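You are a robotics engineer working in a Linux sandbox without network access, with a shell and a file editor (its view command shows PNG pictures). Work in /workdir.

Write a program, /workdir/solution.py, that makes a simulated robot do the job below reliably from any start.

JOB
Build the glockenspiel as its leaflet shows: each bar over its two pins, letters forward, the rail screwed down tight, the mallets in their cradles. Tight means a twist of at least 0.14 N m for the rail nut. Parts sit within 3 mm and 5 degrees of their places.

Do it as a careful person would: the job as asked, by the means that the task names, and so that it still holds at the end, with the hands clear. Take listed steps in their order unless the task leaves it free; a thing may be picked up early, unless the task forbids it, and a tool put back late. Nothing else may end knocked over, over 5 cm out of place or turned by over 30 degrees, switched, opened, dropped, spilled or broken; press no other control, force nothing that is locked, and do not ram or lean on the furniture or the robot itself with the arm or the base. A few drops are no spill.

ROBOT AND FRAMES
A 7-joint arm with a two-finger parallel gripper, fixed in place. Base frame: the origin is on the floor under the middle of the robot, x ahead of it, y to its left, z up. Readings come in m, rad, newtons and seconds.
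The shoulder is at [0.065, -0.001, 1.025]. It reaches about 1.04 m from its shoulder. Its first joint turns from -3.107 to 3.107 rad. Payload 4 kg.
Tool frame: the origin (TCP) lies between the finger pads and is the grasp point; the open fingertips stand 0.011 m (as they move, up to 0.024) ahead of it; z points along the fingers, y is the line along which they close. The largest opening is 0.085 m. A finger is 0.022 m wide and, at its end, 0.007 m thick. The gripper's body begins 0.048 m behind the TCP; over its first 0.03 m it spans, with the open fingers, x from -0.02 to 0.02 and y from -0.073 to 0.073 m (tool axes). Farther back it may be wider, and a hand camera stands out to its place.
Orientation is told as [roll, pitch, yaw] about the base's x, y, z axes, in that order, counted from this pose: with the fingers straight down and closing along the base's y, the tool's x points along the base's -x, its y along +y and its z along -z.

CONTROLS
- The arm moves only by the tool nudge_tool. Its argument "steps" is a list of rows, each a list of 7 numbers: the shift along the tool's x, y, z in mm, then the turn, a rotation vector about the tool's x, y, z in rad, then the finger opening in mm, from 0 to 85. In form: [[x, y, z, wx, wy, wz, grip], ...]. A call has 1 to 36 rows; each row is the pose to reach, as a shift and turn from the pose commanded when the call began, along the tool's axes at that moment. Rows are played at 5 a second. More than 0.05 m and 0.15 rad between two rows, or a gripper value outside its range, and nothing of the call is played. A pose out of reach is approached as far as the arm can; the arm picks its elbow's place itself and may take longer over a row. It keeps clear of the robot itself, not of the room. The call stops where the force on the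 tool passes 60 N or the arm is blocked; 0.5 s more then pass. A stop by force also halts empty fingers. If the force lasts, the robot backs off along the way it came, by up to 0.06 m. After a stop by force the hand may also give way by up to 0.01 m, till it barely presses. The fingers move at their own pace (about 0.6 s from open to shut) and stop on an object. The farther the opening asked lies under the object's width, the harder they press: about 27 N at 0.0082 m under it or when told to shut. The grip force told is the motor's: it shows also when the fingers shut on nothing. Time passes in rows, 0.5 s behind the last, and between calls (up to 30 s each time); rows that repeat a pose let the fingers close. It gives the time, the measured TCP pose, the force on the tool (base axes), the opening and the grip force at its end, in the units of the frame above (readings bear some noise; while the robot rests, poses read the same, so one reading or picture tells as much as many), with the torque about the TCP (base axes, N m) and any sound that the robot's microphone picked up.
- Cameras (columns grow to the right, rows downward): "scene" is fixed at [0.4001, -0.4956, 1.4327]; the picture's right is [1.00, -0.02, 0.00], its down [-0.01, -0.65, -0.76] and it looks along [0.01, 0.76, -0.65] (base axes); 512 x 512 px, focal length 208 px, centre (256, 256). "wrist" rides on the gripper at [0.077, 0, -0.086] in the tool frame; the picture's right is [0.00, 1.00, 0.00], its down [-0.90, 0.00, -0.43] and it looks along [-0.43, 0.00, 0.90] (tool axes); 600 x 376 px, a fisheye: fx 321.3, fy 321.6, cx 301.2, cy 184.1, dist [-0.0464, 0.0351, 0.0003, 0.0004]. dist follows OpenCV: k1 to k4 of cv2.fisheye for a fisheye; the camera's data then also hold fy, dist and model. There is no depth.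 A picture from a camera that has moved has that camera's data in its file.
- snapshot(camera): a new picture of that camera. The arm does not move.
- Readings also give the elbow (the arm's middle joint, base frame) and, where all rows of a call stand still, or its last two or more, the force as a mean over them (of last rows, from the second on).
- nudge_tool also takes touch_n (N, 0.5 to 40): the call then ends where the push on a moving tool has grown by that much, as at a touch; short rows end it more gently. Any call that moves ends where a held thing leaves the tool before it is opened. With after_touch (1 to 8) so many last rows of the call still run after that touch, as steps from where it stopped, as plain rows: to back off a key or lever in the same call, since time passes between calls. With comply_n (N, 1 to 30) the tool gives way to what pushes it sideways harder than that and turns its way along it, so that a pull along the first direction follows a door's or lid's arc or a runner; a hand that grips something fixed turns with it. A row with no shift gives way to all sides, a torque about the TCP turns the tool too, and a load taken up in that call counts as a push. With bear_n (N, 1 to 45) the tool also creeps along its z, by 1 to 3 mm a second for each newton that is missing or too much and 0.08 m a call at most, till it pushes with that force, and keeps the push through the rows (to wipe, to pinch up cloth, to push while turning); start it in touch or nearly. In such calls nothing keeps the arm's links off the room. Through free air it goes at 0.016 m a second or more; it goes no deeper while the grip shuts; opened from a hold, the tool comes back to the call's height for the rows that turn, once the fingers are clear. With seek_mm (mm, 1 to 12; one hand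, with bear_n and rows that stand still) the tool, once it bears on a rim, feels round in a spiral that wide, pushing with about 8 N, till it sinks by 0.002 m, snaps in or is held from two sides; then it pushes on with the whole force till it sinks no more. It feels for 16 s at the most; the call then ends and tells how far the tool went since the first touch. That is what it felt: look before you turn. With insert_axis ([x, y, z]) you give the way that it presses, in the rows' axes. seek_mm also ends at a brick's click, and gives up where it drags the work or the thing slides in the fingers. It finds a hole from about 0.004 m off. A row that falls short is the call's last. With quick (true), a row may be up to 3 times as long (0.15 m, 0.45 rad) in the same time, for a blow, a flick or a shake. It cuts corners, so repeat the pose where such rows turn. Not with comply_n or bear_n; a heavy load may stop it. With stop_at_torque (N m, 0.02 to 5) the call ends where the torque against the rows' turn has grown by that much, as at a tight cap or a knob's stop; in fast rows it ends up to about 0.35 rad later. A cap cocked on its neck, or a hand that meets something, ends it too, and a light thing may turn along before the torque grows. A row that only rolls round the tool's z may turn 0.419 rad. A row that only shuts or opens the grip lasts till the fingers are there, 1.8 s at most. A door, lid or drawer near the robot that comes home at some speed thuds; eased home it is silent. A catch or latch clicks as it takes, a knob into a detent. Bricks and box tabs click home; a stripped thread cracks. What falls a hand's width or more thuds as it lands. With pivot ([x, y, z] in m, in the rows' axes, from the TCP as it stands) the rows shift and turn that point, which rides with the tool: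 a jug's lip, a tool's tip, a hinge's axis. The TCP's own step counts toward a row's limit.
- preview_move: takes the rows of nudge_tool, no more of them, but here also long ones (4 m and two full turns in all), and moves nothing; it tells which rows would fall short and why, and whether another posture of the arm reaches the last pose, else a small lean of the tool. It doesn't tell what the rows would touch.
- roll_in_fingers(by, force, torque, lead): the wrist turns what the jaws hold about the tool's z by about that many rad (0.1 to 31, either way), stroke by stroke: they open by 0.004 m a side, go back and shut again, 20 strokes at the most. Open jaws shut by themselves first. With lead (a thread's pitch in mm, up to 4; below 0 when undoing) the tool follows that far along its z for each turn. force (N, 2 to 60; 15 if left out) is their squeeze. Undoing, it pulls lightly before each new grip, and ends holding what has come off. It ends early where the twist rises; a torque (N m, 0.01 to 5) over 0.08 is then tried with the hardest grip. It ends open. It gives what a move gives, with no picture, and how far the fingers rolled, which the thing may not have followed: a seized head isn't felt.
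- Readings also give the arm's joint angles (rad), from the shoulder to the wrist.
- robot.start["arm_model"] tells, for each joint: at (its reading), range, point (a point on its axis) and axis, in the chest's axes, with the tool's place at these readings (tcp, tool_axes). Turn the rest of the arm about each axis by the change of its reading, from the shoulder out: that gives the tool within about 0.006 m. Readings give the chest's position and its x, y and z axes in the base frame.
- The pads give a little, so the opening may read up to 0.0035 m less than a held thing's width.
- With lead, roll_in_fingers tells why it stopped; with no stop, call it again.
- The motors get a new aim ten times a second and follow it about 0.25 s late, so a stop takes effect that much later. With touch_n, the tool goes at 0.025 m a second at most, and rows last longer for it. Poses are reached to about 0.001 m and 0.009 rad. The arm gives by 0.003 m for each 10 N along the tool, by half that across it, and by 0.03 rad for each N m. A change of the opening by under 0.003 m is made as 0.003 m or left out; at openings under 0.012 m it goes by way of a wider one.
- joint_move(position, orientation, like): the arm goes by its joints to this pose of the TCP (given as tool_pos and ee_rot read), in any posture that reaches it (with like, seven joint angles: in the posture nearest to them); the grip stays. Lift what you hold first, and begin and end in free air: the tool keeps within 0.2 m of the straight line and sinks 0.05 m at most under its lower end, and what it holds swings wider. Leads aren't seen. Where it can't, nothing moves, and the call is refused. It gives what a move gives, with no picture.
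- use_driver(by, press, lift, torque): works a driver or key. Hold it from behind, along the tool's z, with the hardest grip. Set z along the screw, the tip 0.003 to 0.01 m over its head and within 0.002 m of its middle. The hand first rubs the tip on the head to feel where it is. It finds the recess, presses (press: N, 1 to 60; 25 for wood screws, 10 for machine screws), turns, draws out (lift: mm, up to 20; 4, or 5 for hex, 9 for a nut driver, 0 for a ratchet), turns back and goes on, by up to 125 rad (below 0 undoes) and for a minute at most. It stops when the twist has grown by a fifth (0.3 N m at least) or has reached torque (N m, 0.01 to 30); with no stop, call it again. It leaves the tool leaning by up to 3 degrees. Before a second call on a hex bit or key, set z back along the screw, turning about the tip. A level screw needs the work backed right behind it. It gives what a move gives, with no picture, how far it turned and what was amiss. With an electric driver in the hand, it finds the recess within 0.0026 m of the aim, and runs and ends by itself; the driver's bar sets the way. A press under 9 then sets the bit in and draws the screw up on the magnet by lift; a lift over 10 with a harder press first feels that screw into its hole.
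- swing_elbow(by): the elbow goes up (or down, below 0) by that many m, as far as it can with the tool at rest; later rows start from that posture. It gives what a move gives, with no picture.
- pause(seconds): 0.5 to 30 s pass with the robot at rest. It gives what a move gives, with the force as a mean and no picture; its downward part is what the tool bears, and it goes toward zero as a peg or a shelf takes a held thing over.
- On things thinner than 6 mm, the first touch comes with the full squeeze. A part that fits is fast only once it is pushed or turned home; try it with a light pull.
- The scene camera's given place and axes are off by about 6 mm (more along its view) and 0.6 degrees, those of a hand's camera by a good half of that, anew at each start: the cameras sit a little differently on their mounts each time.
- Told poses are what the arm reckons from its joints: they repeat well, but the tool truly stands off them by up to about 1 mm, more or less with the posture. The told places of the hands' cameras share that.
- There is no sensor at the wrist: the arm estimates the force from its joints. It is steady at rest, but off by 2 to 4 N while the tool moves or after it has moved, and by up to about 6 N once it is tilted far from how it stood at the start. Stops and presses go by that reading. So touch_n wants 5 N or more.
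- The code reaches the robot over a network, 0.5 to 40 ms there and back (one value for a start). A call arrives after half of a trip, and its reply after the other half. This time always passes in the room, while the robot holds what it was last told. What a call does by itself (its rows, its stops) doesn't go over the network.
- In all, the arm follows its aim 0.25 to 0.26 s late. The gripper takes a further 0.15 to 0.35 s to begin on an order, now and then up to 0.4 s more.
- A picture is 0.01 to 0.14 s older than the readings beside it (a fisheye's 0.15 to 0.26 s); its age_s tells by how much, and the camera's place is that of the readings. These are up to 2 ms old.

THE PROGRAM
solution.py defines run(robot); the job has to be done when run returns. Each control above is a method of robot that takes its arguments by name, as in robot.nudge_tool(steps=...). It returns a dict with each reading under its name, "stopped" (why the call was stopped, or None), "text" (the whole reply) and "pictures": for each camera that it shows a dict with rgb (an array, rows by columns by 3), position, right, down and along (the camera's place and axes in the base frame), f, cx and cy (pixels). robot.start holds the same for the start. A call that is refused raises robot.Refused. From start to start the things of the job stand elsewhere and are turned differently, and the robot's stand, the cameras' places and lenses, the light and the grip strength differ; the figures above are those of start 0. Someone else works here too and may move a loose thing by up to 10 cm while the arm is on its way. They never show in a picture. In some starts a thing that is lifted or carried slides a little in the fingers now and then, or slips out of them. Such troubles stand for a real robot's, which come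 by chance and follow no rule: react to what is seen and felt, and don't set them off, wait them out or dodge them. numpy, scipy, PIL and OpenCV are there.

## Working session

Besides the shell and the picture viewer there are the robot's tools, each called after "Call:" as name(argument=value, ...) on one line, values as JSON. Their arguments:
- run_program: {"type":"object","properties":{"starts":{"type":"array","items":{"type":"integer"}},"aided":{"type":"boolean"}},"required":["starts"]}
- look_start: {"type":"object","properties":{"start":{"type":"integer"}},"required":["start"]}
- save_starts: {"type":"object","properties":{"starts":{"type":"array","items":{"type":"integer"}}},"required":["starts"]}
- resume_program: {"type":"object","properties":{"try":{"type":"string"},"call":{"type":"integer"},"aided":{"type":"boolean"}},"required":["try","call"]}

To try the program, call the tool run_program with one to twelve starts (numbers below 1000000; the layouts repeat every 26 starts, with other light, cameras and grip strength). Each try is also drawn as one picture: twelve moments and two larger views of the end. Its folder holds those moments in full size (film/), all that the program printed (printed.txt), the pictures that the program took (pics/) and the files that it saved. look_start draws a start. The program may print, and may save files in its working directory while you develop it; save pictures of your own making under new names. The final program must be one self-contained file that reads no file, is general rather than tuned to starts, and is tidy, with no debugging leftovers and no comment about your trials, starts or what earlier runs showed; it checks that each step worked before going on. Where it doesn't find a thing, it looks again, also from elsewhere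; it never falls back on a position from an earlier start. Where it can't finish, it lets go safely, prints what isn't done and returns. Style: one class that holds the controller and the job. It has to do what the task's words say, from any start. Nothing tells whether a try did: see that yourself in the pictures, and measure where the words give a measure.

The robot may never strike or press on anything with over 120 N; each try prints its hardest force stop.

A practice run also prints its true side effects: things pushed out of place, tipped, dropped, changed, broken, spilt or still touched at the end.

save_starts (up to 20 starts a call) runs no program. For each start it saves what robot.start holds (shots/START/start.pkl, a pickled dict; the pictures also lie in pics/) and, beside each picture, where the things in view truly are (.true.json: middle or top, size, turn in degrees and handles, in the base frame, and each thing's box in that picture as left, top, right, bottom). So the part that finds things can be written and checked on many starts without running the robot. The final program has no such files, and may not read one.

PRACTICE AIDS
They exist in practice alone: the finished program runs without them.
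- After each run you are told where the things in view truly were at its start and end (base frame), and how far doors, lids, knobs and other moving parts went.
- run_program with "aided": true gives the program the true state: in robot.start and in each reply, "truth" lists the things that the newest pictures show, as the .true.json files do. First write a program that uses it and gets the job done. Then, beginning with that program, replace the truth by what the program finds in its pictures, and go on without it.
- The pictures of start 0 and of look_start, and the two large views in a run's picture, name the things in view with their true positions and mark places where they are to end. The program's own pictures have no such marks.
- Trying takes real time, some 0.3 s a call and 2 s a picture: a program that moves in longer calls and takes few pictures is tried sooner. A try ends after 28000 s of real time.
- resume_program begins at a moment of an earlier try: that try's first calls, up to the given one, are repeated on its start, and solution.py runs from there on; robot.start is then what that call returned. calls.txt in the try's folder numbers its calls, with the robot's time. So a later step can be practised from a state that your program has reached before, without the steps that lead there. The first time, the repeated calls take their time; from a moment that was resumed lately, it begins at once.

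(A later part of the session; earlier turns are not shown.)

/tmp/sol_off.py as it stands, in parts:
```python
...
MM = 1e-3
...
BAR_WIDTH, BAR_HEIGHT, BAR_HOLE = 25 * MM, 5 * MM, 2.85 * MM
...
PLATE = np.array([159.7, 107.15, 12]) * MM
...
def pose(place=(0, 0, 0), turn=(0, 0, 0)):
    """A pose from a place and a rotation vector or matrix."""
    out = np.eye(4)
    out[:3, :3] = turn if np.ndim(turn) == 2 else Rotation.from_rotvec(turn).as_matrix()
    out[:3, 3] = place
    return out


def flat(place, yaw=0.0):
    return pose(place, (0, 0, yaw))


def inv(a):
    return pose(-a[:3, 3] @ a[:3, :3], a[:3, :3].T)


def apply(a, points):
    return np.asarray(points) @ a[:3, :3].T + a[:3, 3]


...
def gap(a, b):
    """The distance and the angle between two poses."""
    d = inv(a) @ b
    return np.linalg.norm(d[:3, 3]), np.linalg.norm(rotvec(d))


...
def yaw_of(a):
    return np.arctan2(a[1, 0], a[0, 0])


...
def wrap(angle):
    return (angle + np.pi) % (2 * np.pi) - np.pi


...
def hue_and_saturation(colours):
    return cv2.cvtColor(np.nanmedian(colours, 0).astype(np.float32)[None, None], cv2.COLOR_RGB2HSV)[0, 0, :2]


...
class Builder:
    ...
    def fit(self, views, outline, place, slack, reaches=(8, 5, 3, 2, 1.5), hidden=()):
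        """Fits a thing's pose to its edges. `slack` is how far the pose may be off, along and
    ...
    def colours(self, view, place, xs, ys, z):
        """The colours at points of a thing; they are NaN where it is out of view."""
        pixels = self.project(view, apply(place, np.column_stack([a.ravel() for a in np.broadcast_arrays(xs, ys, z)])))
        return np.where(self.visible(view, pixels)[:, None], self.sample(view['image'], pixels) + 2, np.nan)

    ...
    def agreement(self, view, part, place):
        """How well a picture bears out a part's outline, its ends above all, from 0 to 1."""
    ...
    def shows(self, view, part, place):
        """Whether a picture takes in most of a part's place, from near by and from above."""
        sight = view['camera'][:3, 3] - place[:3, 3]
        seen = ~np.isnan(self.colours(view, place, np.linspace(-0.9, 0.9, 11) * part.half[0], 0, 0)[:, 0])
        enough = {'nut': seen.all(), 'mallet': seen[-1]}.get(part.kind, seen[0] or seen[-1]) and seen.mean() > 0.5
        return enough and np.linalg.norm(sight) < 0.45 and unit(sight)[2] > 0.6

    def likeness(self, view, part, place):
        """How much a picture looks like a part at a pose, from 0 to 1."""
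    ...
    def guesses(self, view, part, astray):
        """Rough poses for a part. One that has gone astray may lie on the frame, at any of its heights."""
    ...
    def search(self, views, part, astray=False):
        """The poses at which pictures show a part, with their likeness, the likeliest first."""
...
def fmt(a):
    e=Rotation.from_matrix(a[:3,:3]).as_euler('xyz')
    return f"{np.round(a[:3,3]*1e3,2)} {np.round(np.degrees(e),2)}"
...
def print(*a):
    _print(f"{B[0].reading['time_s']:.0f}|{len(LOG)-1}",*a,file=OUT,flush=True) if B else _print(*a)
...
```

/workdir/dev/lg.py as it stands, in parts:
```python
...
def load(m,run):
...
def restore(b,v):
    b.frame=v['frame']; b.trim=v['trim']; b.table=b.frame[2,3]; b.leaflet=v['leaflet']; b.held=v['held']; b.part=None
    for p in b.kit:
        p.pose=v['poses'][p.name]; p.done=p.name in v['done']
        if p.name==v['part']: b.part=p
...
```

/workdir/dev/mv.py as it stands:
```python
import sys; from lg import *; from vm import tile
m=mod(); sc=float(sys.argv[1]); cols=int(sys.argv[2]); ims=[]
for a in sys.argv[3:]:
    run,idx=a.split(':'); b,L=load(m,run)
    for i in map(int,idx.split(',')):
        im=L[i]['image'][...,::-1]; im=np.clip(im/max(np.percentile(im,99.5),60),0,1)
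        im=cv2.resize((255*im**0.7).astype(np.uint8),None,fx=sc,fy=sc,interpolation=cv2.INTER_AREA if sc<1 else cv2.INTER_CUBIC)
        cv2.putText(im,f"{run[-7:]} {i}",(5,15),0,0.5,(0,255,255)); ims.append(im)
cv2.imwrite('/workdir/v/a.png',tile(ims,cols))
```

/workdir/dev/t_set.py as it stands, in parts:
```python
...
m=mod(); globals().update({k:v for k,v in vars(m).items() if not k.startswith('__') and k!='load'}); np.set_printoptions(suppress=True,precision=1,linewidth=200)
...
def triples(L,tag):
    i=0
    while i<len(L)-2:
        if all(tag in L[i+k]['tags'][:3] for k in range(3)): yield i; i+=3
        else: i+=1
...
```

```bash
cd /workdir/dev && grep -n "kit, floors" -A 36 p0_head.py; cat lg.py
```

```text
327:    kit, floors, circle, leans = [], np.array([0, MAT_Z]), np.arange(96) * np.pi / 48, np.arange(5) * 0.15
328-    for k, (name, length, hues) in enumerate(zip(BAR_NAMES, BAR_LENGTHS, BAR_HUES)):
329-        part('bar', f'{name} bar', outline=partial(bar_outline, index=k), width=BAR_WIDTH, length=length, hues=hues,
330-             half=np.array([length, BAR_WIDTH, BAR_HEIGHT]) / 2, rests=np.r_[SLAT_Z, floors] + BAR_HEIGHT / 2,
331-             seat=flat((PIN_X[k], ROW_Y - NODE * length, FELT_Z + BAR_HEIGHT / 2), np.pi / 2), hover=13 * MM,
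332-             grips=[(20 * abs(x) + 400 * high, grip_at(x, high - BAR_HEIGHT / 2, heading, lean, BAR_WIDTH))
333-                    for x, high, heading, lean in product(np.linspace(-1, 1, 9) * (length / 2 - 8 * MM), (0, MM),
334-                                                          (0, np.pi), leans)],
335-             turns=[(0, pose())])
336-    part('rail', 'rail', outline=rail_outline, width=2 * RAIL_HALF[1], length=2 * RAIL_HALF[0], hues=(8, 34),
337-         half=RAIL_HALF, rests=floors + RAIL_HALF[2], seat=flat((0, ROW_Y, COLLAR_Z + RAIL_HALF[2])), hover=24 * MM,
338-         grips=[(abs(x - 0.078) * 25 + 400 * high,
339-                 grip_at(x * np.cos(heading), high - 2.5 * MM, heading, lean, 2 * RAIL_HALF[1]))
340-                for x, high, heading, lean in product((0.078, 0.092, 0.06, 0.035), (0, 2 * MM), (0, np.pi), leans)],
341-         turns=[(12 * abs(roll), pose(turn=(roll, 0, 0)) @ flat((0, 0, 0), yaw))
342-                for roll, yaw in product(np.linspace(-0.16, 0.16, 17), (0, np.pi))])
343-    for which, x in (('left', -STUD_X), ('right', STUD_X)):
344-        part('nut', f'{which} nut', outline=nut_outline, width=2 * NUT_RADIUS, length=2 * NUT_RADIUS,
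345-             half=np.array([NUT_RADIUS, NUT_RADIUS, NUT_HEIGHT / 2]), rests=floors + NUT_HEIGHT / 2, hover=15 * MM,
346-             seat=flat((x, ROW_Y, COLLAR_Z + 2 * RAIL_HALF[2] + NUT_HEIGHT / 2)),
347-             grips=[(100 * high, grip_at(0, high - 4 * MM, heading, lean, 2 * NUT_RADIUS))
348-                    for high, heading, lean in product((0, 3.5 * MM), circle, np.linspace(0, 1.1, 9) ** 0.7)],
349-             turns=[(0, flat((0, 0, 0), yaw)) for yaw in circle[::4]])
350-    for which, y in zip(('rear', 'front'), CRADLE_Y):
351-        part('mallet', f'{which} mallet', outline=mallet_outline, width=2 * SHAFT_RADIUS, length=192 * MM, hues=(12, 55),
352-             half=np.array([HEAD_X + HEAD_RADIUS, SHAFT_RADIUS, SHAFT_RADIUS]), rests=np.array([REST_MALLET_Z]),
353-             seat=flat((0, y, CRADLE_Z)), hover=15 * MM,
354-             grips=[(abs(x - 0.04) * 15 + 200 * high,
355-                     pose(turn=(roll, 0, 0)) @ grip_at(x, high - 6 * MM, 0, lean, 2 * SHAFT_RADIUS))
356-                    for x, high, roll, lean in product((0.04, 0.025, 0.055, 0.0), (0, 3 * MM),
357-                                                       np.linspace(-0.75, 0.75, 11), (0, 0.25, 0.5))],
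358-             turns=[(0, pose(turn=(roll, 0, 0))) for roll in np.linspace(-0.9, 0.9, 13)])
359-    return kit
360-
361-
362-def bulk(part, place):
363-    """Boxes round a part at a pose."""
import pickle,glob,hashlib,cv2,numpy as np,sys,os
from off import module,Dummy
def load(m,run):
    run=glob.glob('/workdir/runs/'+run)[0]; L=pickle.load(open(run+'/log.pkl','rb')); s=int(run.split('start')[-1])
    if not os.path.exists(run+'/md5.pkl'):
        pickle.dump({hashlib.md5(np.ascontiguousarray(cv2.imread(f)[...,::-1]).tobytes()).hexdigest():f for f in glob.glob(run+'/pics/*wrist.png')},open(run+'/md5.pkl','wb'))
    H=pickle.load(open(run+'/md5.pkl','rb'))
    class V(dict):
        def __missing__(self,k):
            if k=='image': self[k]=cv2.imread(H[self['md5']])[...,::-1].astype(np.float32); return self[k]
            raise KeyError(k)
    r=Dummy(); r.start=pickle.load(open(f'/workdir/shots/{s%26}/start.pkl','rb')); b=m.Builder(r)
    return b,[V(v) for v in L]
def restore(b,v):
    b.frame=v['frame']; b.trim=v['trim']; b.table=b.frame[2,3]; b.leaflet=v['leaflet']; b.held=v['held']; b.part=None
    for p in b.kit:
        p.pose=v['poses'][p.name]; p.done=p.name in v['done']
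        if p.name==v['part']: b.part=p
def mod(): return module(['p0_head.py','p1_motion.py','p2_find.py','p3_cal.py','p4_job.py','dbg.py'])
if __name__=='__main__':
    from vm import tile
    m=mod(); b,L=load(m,sys.argv[1]); sc=float(sys.argv[2]); cols=int(sys.argv[3])
    ims=[]
    for i in map(int,sys.argv[4:]):
        im=cv2.resize((255*(L[i]['image'][...,::-1]/255)**0.7).astype(np.uint8),None,fx=sc,fy=sc,interpolation=cv2.INTER_AREA)
        cv2.putText(im,f"{i} {L[i]['tags'][0]}",(5,15),0,0.5,(0,255,255)); ims.append(im)
    cv2.imwrite('/workdir/v/a.png',tile(ims,cols))
```

View /workdir/start0/pics/000_scene.png

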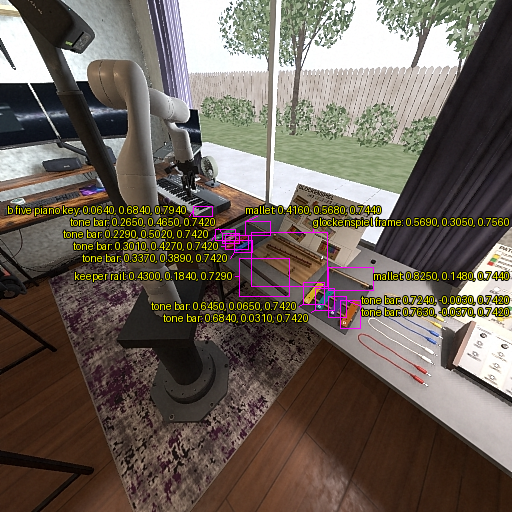

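```bash
cd /workdir/dev && python - <<'E'
from t_set import *
b,L=load(m,'032_start6')
for i,v in enumerate(L[:20]): print(i,v['tags'][:2],end='; ')
E
python mv.py 1 2 032_start6:8,9,10,13,14,15
```

```text
Traceback (most recent call last):
  File "<stdin>", line 3, in <module>
TypeError: print() got an unexpected keyword argument 'end'
```

View /workdir/v/a.png

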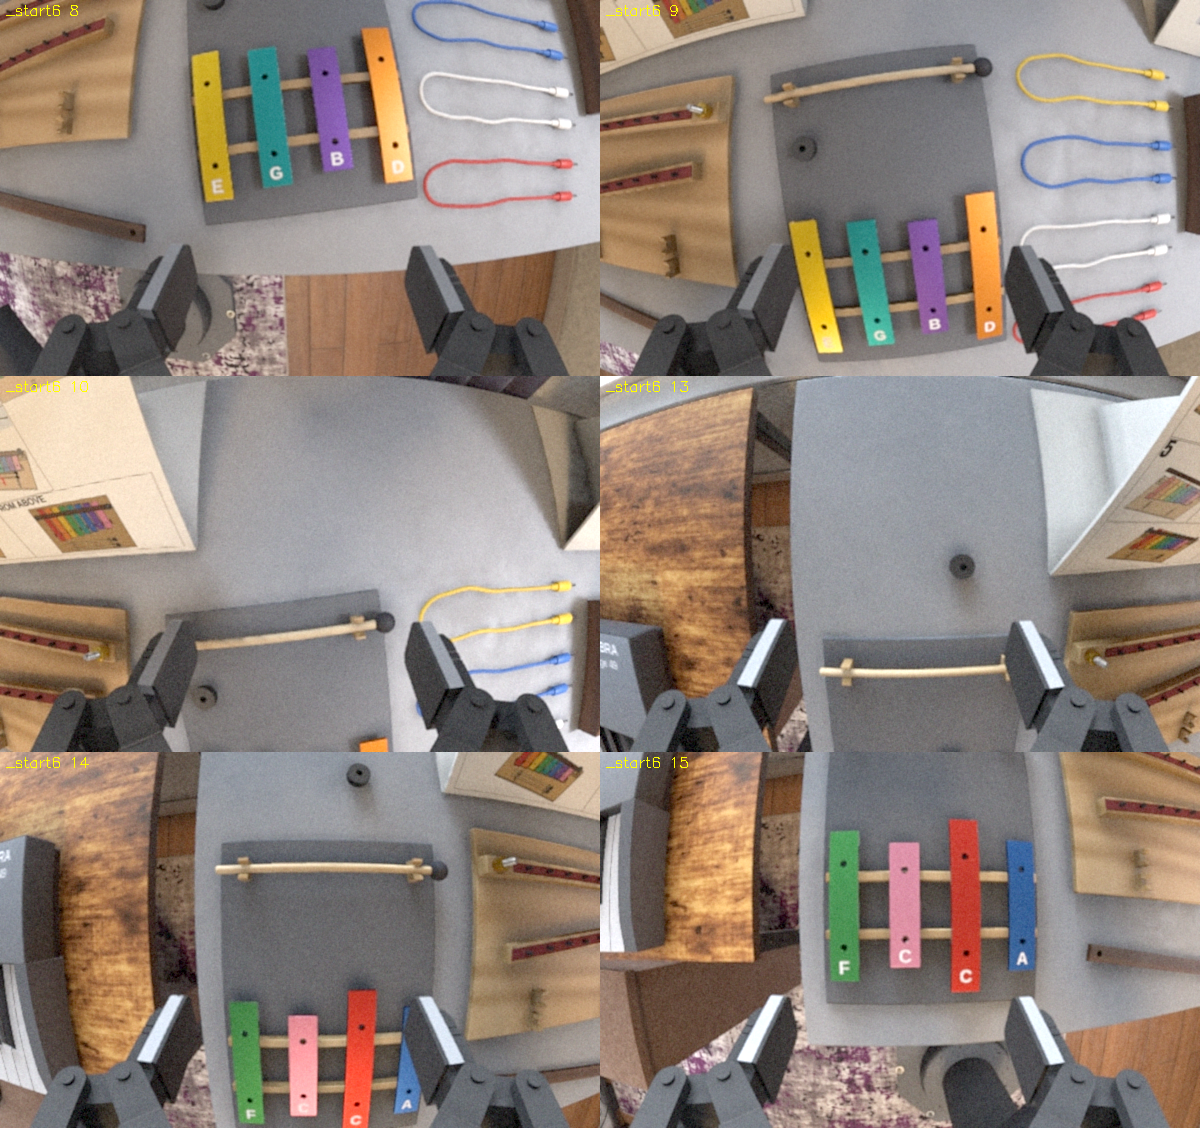

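```bash
cd /workdir/dev && cat > /tmp/a.py <<'E'
from t_set import *
import builtins; P=builtins.print
for run in ('032_start0','032_start4','032_start6','032_start19','032_start24','032_start25'):
    b,L=load(m,run); v=[v for v in L if v['tags'][0]=='approach'][0]; restore(b,v)
    for mal in b.kit[-2:]:
        M=flat((*mal.pose[:2,3],b.table),yaw_of(mal.pose))
        rel=[(apply(inv(M),p.pose[:3,3])*1e3,np.degrees(wrap(yaw_of(p.pose)-yaw_of(M)))) for p in b.kit[:8] if abs(apply(inv(M),p.pose[:3,3])[0])<0.12]
        P(run,m.fmt(inv(b.frame)@M),[ (np.round(r[:2]).tolist(),round(a)) for r,a in sorted(rel,key=lambda e:e[0][0])])
    P([ (t['name'],t['size']) for t in v['truth'] if 'bar' not in t['name']] if v['truth'] else None)
E
python - <<'E'
import sys; sys.path.insert(0,'/workdir/dev'); exec(open('/tmp/a.py').read())
E
```

```text
032_start0 [288.2  71.7   0. ] [0.  0.  4.6] [([-79.0, -180.0], 90), ([-27.0, -180.0], 90), ([25.0, -180.0], 90), ([77.0, -180.0], 90)]
032_start0 [-298.2   76.2    0. ] [ 0.   0.  -0.7] [([-78.0, -181.0], 90), ([-26.0, -181.0], 90), ([26.0, -181.0], 90), ([78.0, -181.0], 90)]Traceback (most recent call last):
  File "<stdin>", line 1, in <module>
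  File "<string>", line 9, in <module>
KeyError: 'size'
```

```bash
cd /workdir/dev && sed -i '$d' /tmp/a.py && cat >> /tmp/a.py <<'E'
import json
for s in (0,6):
    for f in glob.glob(f'/workdir/shots/{s}/pics/*scene.true.json'):
        for t in json.load(open(f)) if isinstance(json.load(open(f)),list) else json.load(open(f)).get('things'):
            if 'bar' not in t['name']: P(s,{k:v for k,v in t.items() if k!='box'})
E
python - <<'E'
import sys; sys.path.insert(0,'/workdir/dev'); exec(open('/tmp/a.py').read())
E
```

```text
032_start0 [288.2  71.7   0. ] [0.  0.  4.6] [([-79.0, -180.0], 90), ([-27.0, -180.0], 90), ([25.0, -180.0], 90), ([77.0, -180.0], 90)]
032_start0 [-298.2   76.2    0. ] [ 0.   0.  -0.7] [([-78.0, -181.0], 90), ([-26.0, -181.0], 90), ([26.0, -181.0], 90), ([78.0, -181.0], 90)]
032_start4 [320.1  38.2   0. ] [ 0.   0.  -6.5] [([-79.0, -180.0], 90), ([-27.0, -180.0], 90), ([25.0, -180.0], 90), ([78.0, -180.0], 90)]Traceback (most recent call last):
  File "<stdin>", line 1, in <module>
  File "<string>", line 6, in <module>
TypeError: 'NoneType' object is not subscriptable
```

```bash
cd /workdir/dev && cat > /tmp/a.py <<'E'
from t_set import *
import builtins; P=builtins.print
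b,L=load(m,'032_start4'); i=[i for i,v in enumerate(L) if v['tags'][0]=='approach'][0]; restore(b,L[i]); P(i,[p.name for p in b.kit if p.pose is None])
p=b.kit[-1]
for a in (7,17,27):
    V=L[a:a+10]
    P([(round(k,2),m.fmt(inv(b.frame)@pl)) for k,pl in b.search(V,p)[:3]])
    for j,v in enumerate(V):
        for g in b.guesses(v,p,False):
            q=apply(inv(b.frame),g[:3,3])
            if q[0]<0 and b.shows(v,p,g):
                g2=b.fit([v],p.outline,g,(8,8,5,5,5,100))[0]
                P('   ',a+j,m.fmt(inv(b.frame)@g2),round(b.likeness(v,p,g2),2),round(b.agreement(v,p,g2),2))
E
python - <<'E'
import sys; sys.path.insert(0,'/workdir/dev'); exec(open('/tmp/a.py').read())
E
python mv.py 1 2 032_start4:13,14,23,24
```

```text
37 ['front mallet']
[]
    7 [ -81.1 -171.8   17.7] [   0.     0.  -177.5] 0.2 0.66
    7 [ -77.6 -172.1   18.3] [-0.   0.  -3.2] 0.18 0.59
    12 [-81.5 -27.4  17.6] [  -0.    -0.  -173.8] 0.13 0.44
    12 [-107.4  -29.8   18.9] [  -0.    -0.  -173.7] 0.11 0.37
    12 [-61.8 -21.3  16.2] [  -0.    -0.  -172.3] 0.09 0.3
    16 [-12.1 -65.6  19.8] [  0.   -0.  170.4] 0.08 0.27
    16 [ -1.9 -68.   18.5] [  0.    0.  -10.6] 0.14 0.46
[]
    21 [-23.8 188.1  19.9] [  0.   -0.  165.8] 0.13 0.43
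    21 [-11.  184.6  16.2] [ -0.   -0.  -12.9] 0.11 0.35
    21 [-36.8 192.1  14.5] [ -0.    0.  164.9] 0.46 0.46
    21 [-37.2 190.8  22.4] [  0.   -0.  -14.1] 0.14 0.48
    22 [-81.3  94.1  19.1] [  -0.    -0.  -177.5] 0.11 0.37
    22 [-95.3  93.7  19.5] [  -0.    -0.  -176.5] 0.42 0.42
    22 [-80.3  94.8  19.1] [-0.  -0.   3.1] 0.0 0.0
    22 [-60.2  97.3  24.7] [  -0.    -0.  -176.5] 0.13 0.43
    24 [-85.6 103.3  20.1] [   0.   -0. -180.] 0.11 0.38
    24 [-94.4 103.5  20.4] [ -0.  -0. 180.] 0.12 0.4
    25 [-143.  -168.1   17.9] [  0.    0.  179.4] 0.12 0.39
    25 [-113.4 -168.    18.9] [   0.    -0.  -179.4] 0.1 0.32
[(np.float64(0.13), '[ -67.1 -173.7   23.2] [  -0.    -0.3 -178.3]'), (np.float64(0.1), '[55.8 60.9 28.6] [   0.     0.  -179.9]')]
    27 [-52.1 -12.1  20.7] [   0.     0.  -173.4] 0.11 0.36
    27 [-64.6 -16.   24. ] [   0.    -0.  -173.3] 0.32 0.32
    27 [-49.6 -13.2  22.6] [   0.    -0.  -173.4] 0.1 0.35
    27 [ -63.5 -180.9   19.8] [-0.  -0.   1.2] 0.15 0.51
    27 [ -79.4 -182.4   14.9] [0.  0.  2.1] 0.18 0.61
    27 [ -64.8 -175.1   20.4] [  -0.    -0.  -178.8] 0.64 0.64
    27 [ -51.1 -181.    16.1] [0.  0.  1.2] 0.14 0.48
    28 [ -29.6 -183.4   16.6] [0.  0.  1.1] 0.15 0.5
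    34 [ -4.1 -70.4  18.4] [  0.   -0.  179.4] 0.08 0.28
    34 [ -72.7 -167.8   18.1] [  0.   -0.  179.4] 0.15 0.51
    34 [ -85.1 -167.7   18.3] [   0.    -0.  -178.5] 0.61 0.61
    34 [ -61.6 -166.9   19.3] [  -0.   -0. -178.] 0.17 0.55
    34 [ -92.1 -167.2   17.4] [  0.    0.  179.2] 0.51 0.51
    35 [-137.7 -183.2   18.5] [  0.   -0.  179.8] 0.11 0.37
    35 [-134.  -183.4   21.3] [ 0.  -0.  -0.2] 0.11 0.38
    35 [-167.7 -183.    18.4] [  0.   -0.  179.6] 0.11 0.36
    35 [-159.5 -183.3   17.8] [ 0.  -0.   0.1] 0.13 0.43
    35 [-108.  -183.3   20.9] [ -0.   -0.  179.8] 0.12 0.39
    35 [-102.6 -183.4   19.6] [-0.  -0.  -0.2] 0.11 0.37
    36 [ -78.2 -181.8   19.9] [ -0.   -0.  179.5] 0.11 0.35
    36 [ -64.6 -181.2   16.7] [0.  0.  1.5] 0.12 0.42
    36 [ -87.8 -180.9   20.1] [ -0.   -0.  177.9] 0.14 0.47
    36 [ -80.9 -180.7   20. ] [0.  0.  1.3] 0.16 0.53
    36 [ -59.2 -181.9   19.8] [ -0.   -0.  179.2] 0.12 0.4
    36 [ -49.4 -181.    18.2] [0.  0.  1.5] 0.16 0.54
```

View /workdir/v/a.png

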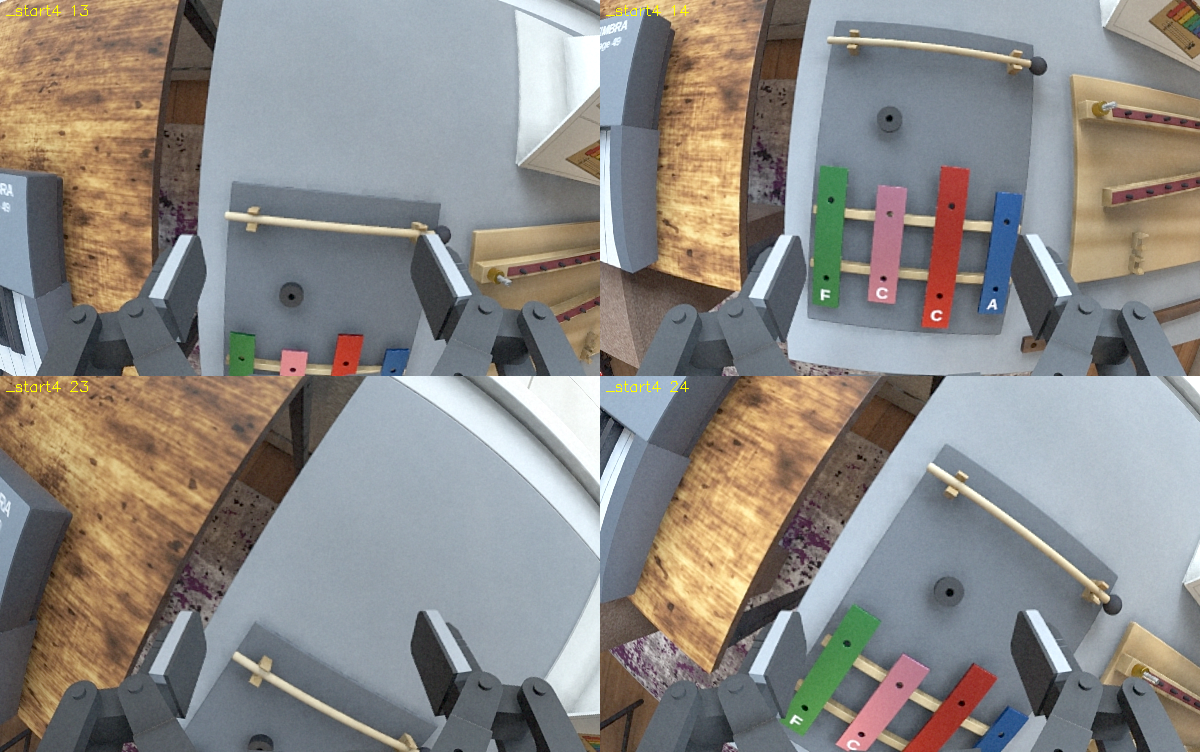

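```bash
cd /workdir/dev && cat > /tmp/a.py <<'E'
from t_set import *
import builtins; P=builtins.print
np.set_printoptions(precision=2)
runs=[os.path.basename(r) for r in sorted(glob.glob('/workdir/runs/*')) if os.path.exists(r+'/log.pkl')]
seen=set()
for run in runs[::-1]:
    s=run.split('start')[-1]
    if s in seen: continue
    try:
        b,L=load(m,run); 
        if L[0]['tags'][0]!='find_frame': continue
        i=[i for i,v in enumerate(L) if v['tags'][0]=='approach'][0]; restore(b,L[i])
    except Exception as e: continue
    seen.add(s)
    cal=[v for v in L[:8] if v['tags'][0]=='calibrate']
    for v in cal: v['camera']=v['told']@b.trim
    pl=np.nanmedian(np.vstack([b.colours(v,b.frame,np.linspace(-0.14,0.14,15)[:,None],np.linspace(-0.1,-0.04,7),PLATE[2]) for v in cal]),0)
    V=[v for v in L[:i] if 'survey' in v['tags'][:3]][:10]
    g=np.array([1,0.78,0.5])/(pl/pl[0]); out=''
    for p in (b.kit[-2],b.kit[-1],b.kit[8],b.kit[9],b.kit[7],b.kit[1]):
        if p.pose is None: out+=' None'; continue
        run_=np.linspace(-0.4,0.4,15)[:,None]*p.length
        c=np.vstack([b.colours(v,p.pose,run_,np.array([-0.25,0.25])*p.width,min(p.half[2],p.width/3)) for v in V if b.shows(v,p,p.pose)] or [np.ones((1,3))])
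        h,s0=hue_and_saturation(c); h1,s1=hue_and_saturation(c*g)
        out+=f' | {h:3.0f} {s0:.2f}>{h1:3.0f} {s1:.2f}'
    P(run[-7:],np.round(pl/pl[0],2)[1:],round(float(pl[0])),out)
E
python - <<'E'
import sys; sys.path.insert(0,'/workdir/dev'); exec(open('/tmp/a.py').read())
E
```

```text
_start6 [0.74 0.49] 131  |  31 0.34> 39 0.33 |  31 0.44> 37 0.43 |  21 0.42> 26 0.41 | 304 0.01>144 0.04 | 347 0.45>349 0.42 |  30 0.73> 33 0.72
_start4 [0.83 0.56] 157  |  36 0.32> 33 0.39 None |  21 0.40> 21 0.47 | 213 0.21>214 0.11 | 336 0.41>345 0.44 |  28 0.84> 27 0.85
start25 [0.71 0.41] 128  |  30 0.52> 32 0.41 |  35 0.44> 39 0.31 |  23 0.54> 23 0.44 |  26 0.14>232 0.05 | 352 0.47>339 0.42 |  24 0.91> 26 0.89
start24 [0.73 0.46] 155  |  33 0.44> 38 0.38 |  34 0.39> 41 0.34 |  21 0.48> 24 0.43 |  26 0.16> 41 0.08 | 350 0.46>347 0.42 |  26 0.87> 28 0.86
start19 [0.68 0.39] 162  |  29 0.51> 35 0.37 |  30 0.53> 36 0.39 |  20 0.55> 22 0.43 |  28 0.34> 36 0.15 | 353 0.50>341 0.43 |  24 0.90> 27 0.87
_start0 [0.69 0.43] 137  |  28 0.42> 38 0.33 |  29 0.45> 39 0.36 |  19 0.42> 26 0.33 |  13 0.15> 66 0.02 | 348 0.47>342 0.40 |  28 0.61> 35 0.55
_start7 [0.73 0.45] 200  |  33 0.41> 38 0.35 |  38 0.29> 47 0.22 |  21 0.47> 22 0.41 |  28 0.06>189 0.04 | 342 0.43>335 0.39 |  34 0.60> 38 0.56
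_start3 [0.72 0.42] 150  |  33 0.46> 38 0.37 |  33 0.43> 37 0.33 |  23 0.52> 24 0.43 |  22 0.02>211 0.13 | 352 0.46>342 0.41 |  27 0.86> 30 0.84
_start9 [0.7 0.4] 169  |  32 0.48> 38 0.36 |  31 0.44> 36 0.31 |  23 0.50> 24 0.38 |  29 0.27> 39 0.10 | 352 0.49>340 0.43 |  24 0.92> 26 0.90
_start8 [0.73 0.45] 134  |  33 0.44> 37 0.38 |  35 0.35> 42 0.28 |  23 0.54> 25 0.49 | 316 0.03>217 0.09 | 350 0.47>345 0.43 |  24 0.93> 26 0.93
start10 [0.68 0.39] 109  |  29 0.49> 35 0.35 |  33 0.49> 41 0.34 |  23 0.55> 24 0.42 |  29 0.19>198 0.04 | 347 0.45>327 0.37 |  25 0.90> 28 0.87
_start1 [0.75 0.49] 103  |  34 0.40> 37 0.38 |  37 0.32> 42 0.30 |  23 0.45> 25 0.43 |  30 0.12> 45 0.09 | 346 0.43>345 0.41 |  26 0.92> 27 0.92
_start5 [0.71 0.43] 161  |  37 0.36> 47 0.27 |  31 0.47> 36 0.39 |  23 0.54> 25 0.47 | 353 0.04>211 0.10 | 352 0.45>345 0.40 |  24 0.93> 27 0.92
_start2 [0.71 0.41] 142  |  31 0.49> 35 0.38 |  34 0.34> 42 0.20 |  22 0.52> 22 0.42 | 217 0.09>214 0.25 | 346 0.44>331 0.38 |  25 0.94> 28 0.92
```

```bash
cd /workdir/dev && grep -h "screw" ../runs/03[0-2]*/dev.txt ../runs/02[6-9]*/dev.txt | cut -d'|' -f2 | sed 's/  */ /g' | awk '{n=NF; s=""; for(i=(n>16?n-11:5);i<=n;i++) s=s" "$i; mx=0; for(i=5;i<=n-6;i++){ if($i+0>mx) mx=$i+0; if($i ~ /S/) st++}; print $3,$4,"early max",mx,"stops",st+0,":",s; st=0}'; grep -h "sits.*mallet" ../runs/03[0-2]*/dev.txt | cut -d'|' -f2 | sed 's/  */ /g' | cut -c1-110; python - <<'E'
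import pickle; s=pickle.load(open('/workdir/shots/0/start.pkl','rb')); print(s['arm_model']['range'])
E
```

```text
2.2 7.0 early max 0 stops 0 :  0.0 0.0 0.0 0.0 0.0 0.0 0.0 0.0 0.0 0.3S 1.8S 1.8S
1.5 6.7 early max 0 stops 0 :  0.0 0.0 0.0 0.0 0.0 0.0 0.0 0.0 0.0 -0.3S -0.3S -1.7S
1.5 6.7 early max 0 stops 0 :  0.0 0.0 0.0 0.0 0.0 0.0 0.0 0.0 0.0 1.7 0.0S -21.1S
2.2 7.0 early max 0 stops 0 :  0.0 0.0 0.0 0.0 0.0 0.0 0.0 0.0 0.0 0.9 0.9 0.9
1.8 6.9 early max 0 stops 0 :  0.0 0.0 0.0 0.0 0.0 0.0 0.0 0.0 0.0 1.4 -0.3S 1.2
2.2 7.0 early max 0 stops 0 :  0.0 0.0 0.0 0.0 0.0 0.0 0.0 0.0 0.0 0.0S 0.4S 1.2S
2.2 7.0 early max 0 stops 0 :  0.0 0.0 0.0 0.0 0.0 0.0 0.0 0.0 0.0 0.8S 0.4S 0.4S
98 sits rear mallet 3 [0.21 0.11 1.31] [0. 0.21 0.05] 0.87
104 sits front mallet 3 [ 0.39 -0.03 0.84] [-0. 0.01 0.44] 0.72
107 sits rear mallet 3 [0.19 0.13 1. ] [0. 0.07 0.17] 0.92
107 sits front mallet 3 [ 0.42 -0.12 1.14] [0. 0.19 0.38] 0.78
145 sits rear mallet 3 [-0.43 0.38 1.43] [0. 0.04 0.03] 0.81
151 sits front mallet 3 [1.83 0.8 0.32] [-0. -0.56 0.16] 0.48
154 sits rear mallet 3 [-0.33 0.55 1.09] [0. 0.41 0.09] 0.73
154 sits front mallet 3 [ 1.57 0.88 -0.44] [-0. -0.68 0.26] 0.48
118 sits rear mallet 3 [-0.24 0.24 3.99] [-0. 1.38 -0.26] 0.81
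121 sits rear mallet 3 [ 0.4 -0.02 3.09] [-0. 1.27 -0.26] 0.76
130 sits rear mallet 3 [-0.02 -0.06 3.08] [-0. 1.06 -0.26] 0.81
134 sits rear mallet 3 [ 1. -0.98 -0.74] [-0. -0.32 0.09] 0.82
153 sits front mallet 3 [-0.73 0.59 0.55] [-0. 0.39 -0.19] 0.69
156 sits rear mallet 3 [ 0.38 -0.45 1.85] [-0. 0.66 -0.02] 0.89
156 sits front mallet 3 [-0.38 0.54 0.34] [-0. 0.57 -0.22] 0.7
[[-3.05433, 3.05433], [-2.19911, 2.19911], [-3.05433, 3.05433], [0.03491, 2.53073], [-3.05433, 3.05433], [-2.04204, 2.04204], [-3.05433, 3.05433]]
```

```bash
cd /workdir/dev && cat > /tmp/a.py <<'E'
from t_set import *
import builtins; P=builtins.print
np.set_printoptions(precision=2)
def ink(b,v,p,place):
    run, across = np.linspace(0.34, 0.45, 9)[:, None] * p.length, np.linspace(-5, 5, 9) * MM
    ends=[b.colours(v,place,s*run,across,BAR_HEIGHT/2) for s in (-1,1)]
    return [float((e.std(0)/np.linalg.norm(e.mean(0))).max()) for e in ends]
R={}
for run in [os.path.basename(r) for r in sorted(glob.glob('/workdir/runs/0[23][26]*')) if os.path.exists(r+'/log.pkl')]:
    b,L=load(m,run)
    for i in triples(L,'complete'):
        restore(b,L[i+2])
        if any('mallet' in d for d in L[i]['done']) or len(L[i]['done'])!=8: continue
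        for p in b.kit[:8]:
            k=np.array([ink(b,v,p,b.frame@p.seat) for v in L[i:i+3]])
            R.setdefault(p.name,[]).append((np.nanmedian(k[:,0]),np.nanmedian(k[:,1]),np.nanmin(k[:,0]),np.nanmax(k[:,1])))
    for i in triples(L,'examine'):
        if i+3>=len(L): continue
        for p in b.kit[:8]:
            restore(b,L[i+3]); q=p.pose; 
            if q is not None and p.name not in L[i]['done'] and L[i]['poses'][p.name] is not None and gap(q,L[i]['poses'][p.name])[0]>1e-5:
                P(run,i,p.name,np.array([ink(b,v,p,q) for v in L[i:i+3]]).T.ravel())
for n,r in R.items(): P(n,*[np.array(x) for x in zip(*r)][:2])
E
python - <<'E' 2>&1 | grep -v Warn
import sys; sys.path.insert(0,'/workdir/dev'); exec(open('/tmp/a.py').read())
E
```

```text
026_start0 26 yellow bar [0.21 0.18 0.21 0.02 0.01 0.02]
026_start0 30 yellow bar [0.23 0.16 0.22 0.05 0.01 0.02]
026_start0 34 yellow bar [0.22 0.16 0.22 0.05 0.01 0.02]
026_start0 38 yellow bar [0.22 0.16 0.22 0.05 0.01 0.02]
026_start0 42 yellow bar [0.22 0.16 0.22 0.05 0.01 0.02]
026_start0 46 yellow bar [0.22 0.17 0.22 0.05 0.01 0.02]
026_start3 18 red bar [0.27 0.19 0.29 0.01 0.01 0.01]
026_start3 22 red bar [0.3  0.17 0.29 0.02 0.02 0.01]
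026_start3 26 red bar [0.3  0.17 0.29 0.02 0.02 0.01]
026_start3 30 red bar [0.3  0.17 0.28 0.02 0.02 0.01]
026_start3 34 red bar [0.3  0.17 0.29 0.02 0.02 0.01]
026_start3 38 red bar [0.3  0.17 0.28 0.02 0.02 0.01]
026_start4 46 yellow bar [0.28 0.13 0.28 0.02 0.01 0.01]
026_start4 58 teal bar [0.31 0.23 0.33 0.03 0.02 0.02]
026_start4 63 teal bar [0.36 0.22 0.35 0.03 0.02 0.02]
026_start4 68 teal bar [0.35 0.23 0.34 0.03 0.02 0.02]
026_start4 73 teal bar [0.34 0.25 0.36 0.03 0.02 0.02]
032_start19 18 red bar [0.27 0.33 0.37 0.01 0.02 0.02]
032_start19 21 red bar [0.22 0.39 0.33 0.02 0.02 0.01]
032_start19 51 purple bar [0.03 0.02 0.02 0.02 0.02 0.03]
032_start19 54 purple bar [0.23 0.18 0.21 0.05 0.05 0.07]
032_start19 58 purple bar [0.24 0.23 0.26 0.05 0.06 0.07]
032_start19 62 purple bar [0.24 0.28 0.26 0.21 0.23 0.23]
032_start19 66 purple bar [0.06 0.05 0.13 0.02 0.06 0.1 ]
032_start19 70 purple bar [0.25 0.23 0.25 0.05 0.06 0.08]
032_start19 74 purple bar [0.04 0.03 0.04 0.02 0.02 0.02]
032_start19 78 purple bar [0.04 0.03 0.04 0.02 0.02 0.02]
032_start19 82 purple bar [0.04 0.03 0.03 0.02 0.02 0.03]
032_start25 55 teal bar [0.02 0.02 0.02 0.02 0.01 0.02]
032_start25 58 teal bar [0.2  0.13 0.2  0.21 0.23 0.21]
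032_start25 62 teal bar [0.02 0.03 0.02 0.03 0.02 0.02]
032_start6 54 teal bar [0.25 0.2  0.26 0.03 0.02 0.02]
032_start6 57 teal bar [0.28 0.21 0.27 0.04 0.02 0.02]
032_start6 62 teal bar [0.28 0.21 0.28 0.04 0.02 0.02]
032_start6 67 teal bar [0.29 0.21 0.28 0.04 0.02 0.02]
032_start6 72 teal bar [0.28 0.21 0.28 0.04 0.02 0.02]
032_start6 77 teal bar [0.28 0.21 0.29 0.05 0.02 0.02]
032_start6 82 teal bar [0.28 0.22 0.28 0.04 0.02 0.03]
032_start6 87 teal bar [0.29 0.22 0.29 0.04 0.02 0.02]
032_start6 92 teal bar [0.27 0.22 0.29 0.04 0.02 0.02]
032_start6 97 teal bar [0.28 0.22 0.29 0.04 0.02 0.02]
red bar [0.31 0.31 0.28 0.27 0.33 0.33 0.27 0.27] [0.01 0.01 0.01 0.01 0.02 0.02 0.01 0.01]
orange bar [0.25 0.25 0.2  0.19 0.25 0.25 0.24 0.23] [0.01 0.01 0.01 0.01 0.02 0.02 0.01 0.01]
yellow bar [0.23 0.23 0.16 0.16 0.22 0.22 0.2  0.2 ] [0.01 0.01 0.01 0.01 0.01 0.01 0.01 0.01]
green bar [0.3  0.29 0.27 0.27 0.3  0.31 0.31 0.29] [0.01 0.02 0.02 0.02 0.02 0.02 0.01 0.01]
teal bar [0.32 0.33 0.32 0.32 0.35 0.35 0.32 0.31] [0.01 0.01 0.02 0.01 0.02 0.02 0.01 0.01]
blue bar [0.33 0.33 0.35 0.36 0.34 0.35 0.31 0.32] [0.02 0.01 0.02 0.02 0.02 0.02 0.02 0.01]
purple bar [0.22 0.22 0.23 0.23 0.26 0.27 0.22 0.23] [0.02 0.02 0.02 0.02 0.02 0.02 0.01 0.01]
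pink bar [0.07 0.07 0.11 0.13 0.13 0.13 0.09 0.09] [0.02 0.02 0.01 0.01 0.02 0.02 0.02 0.02]
```

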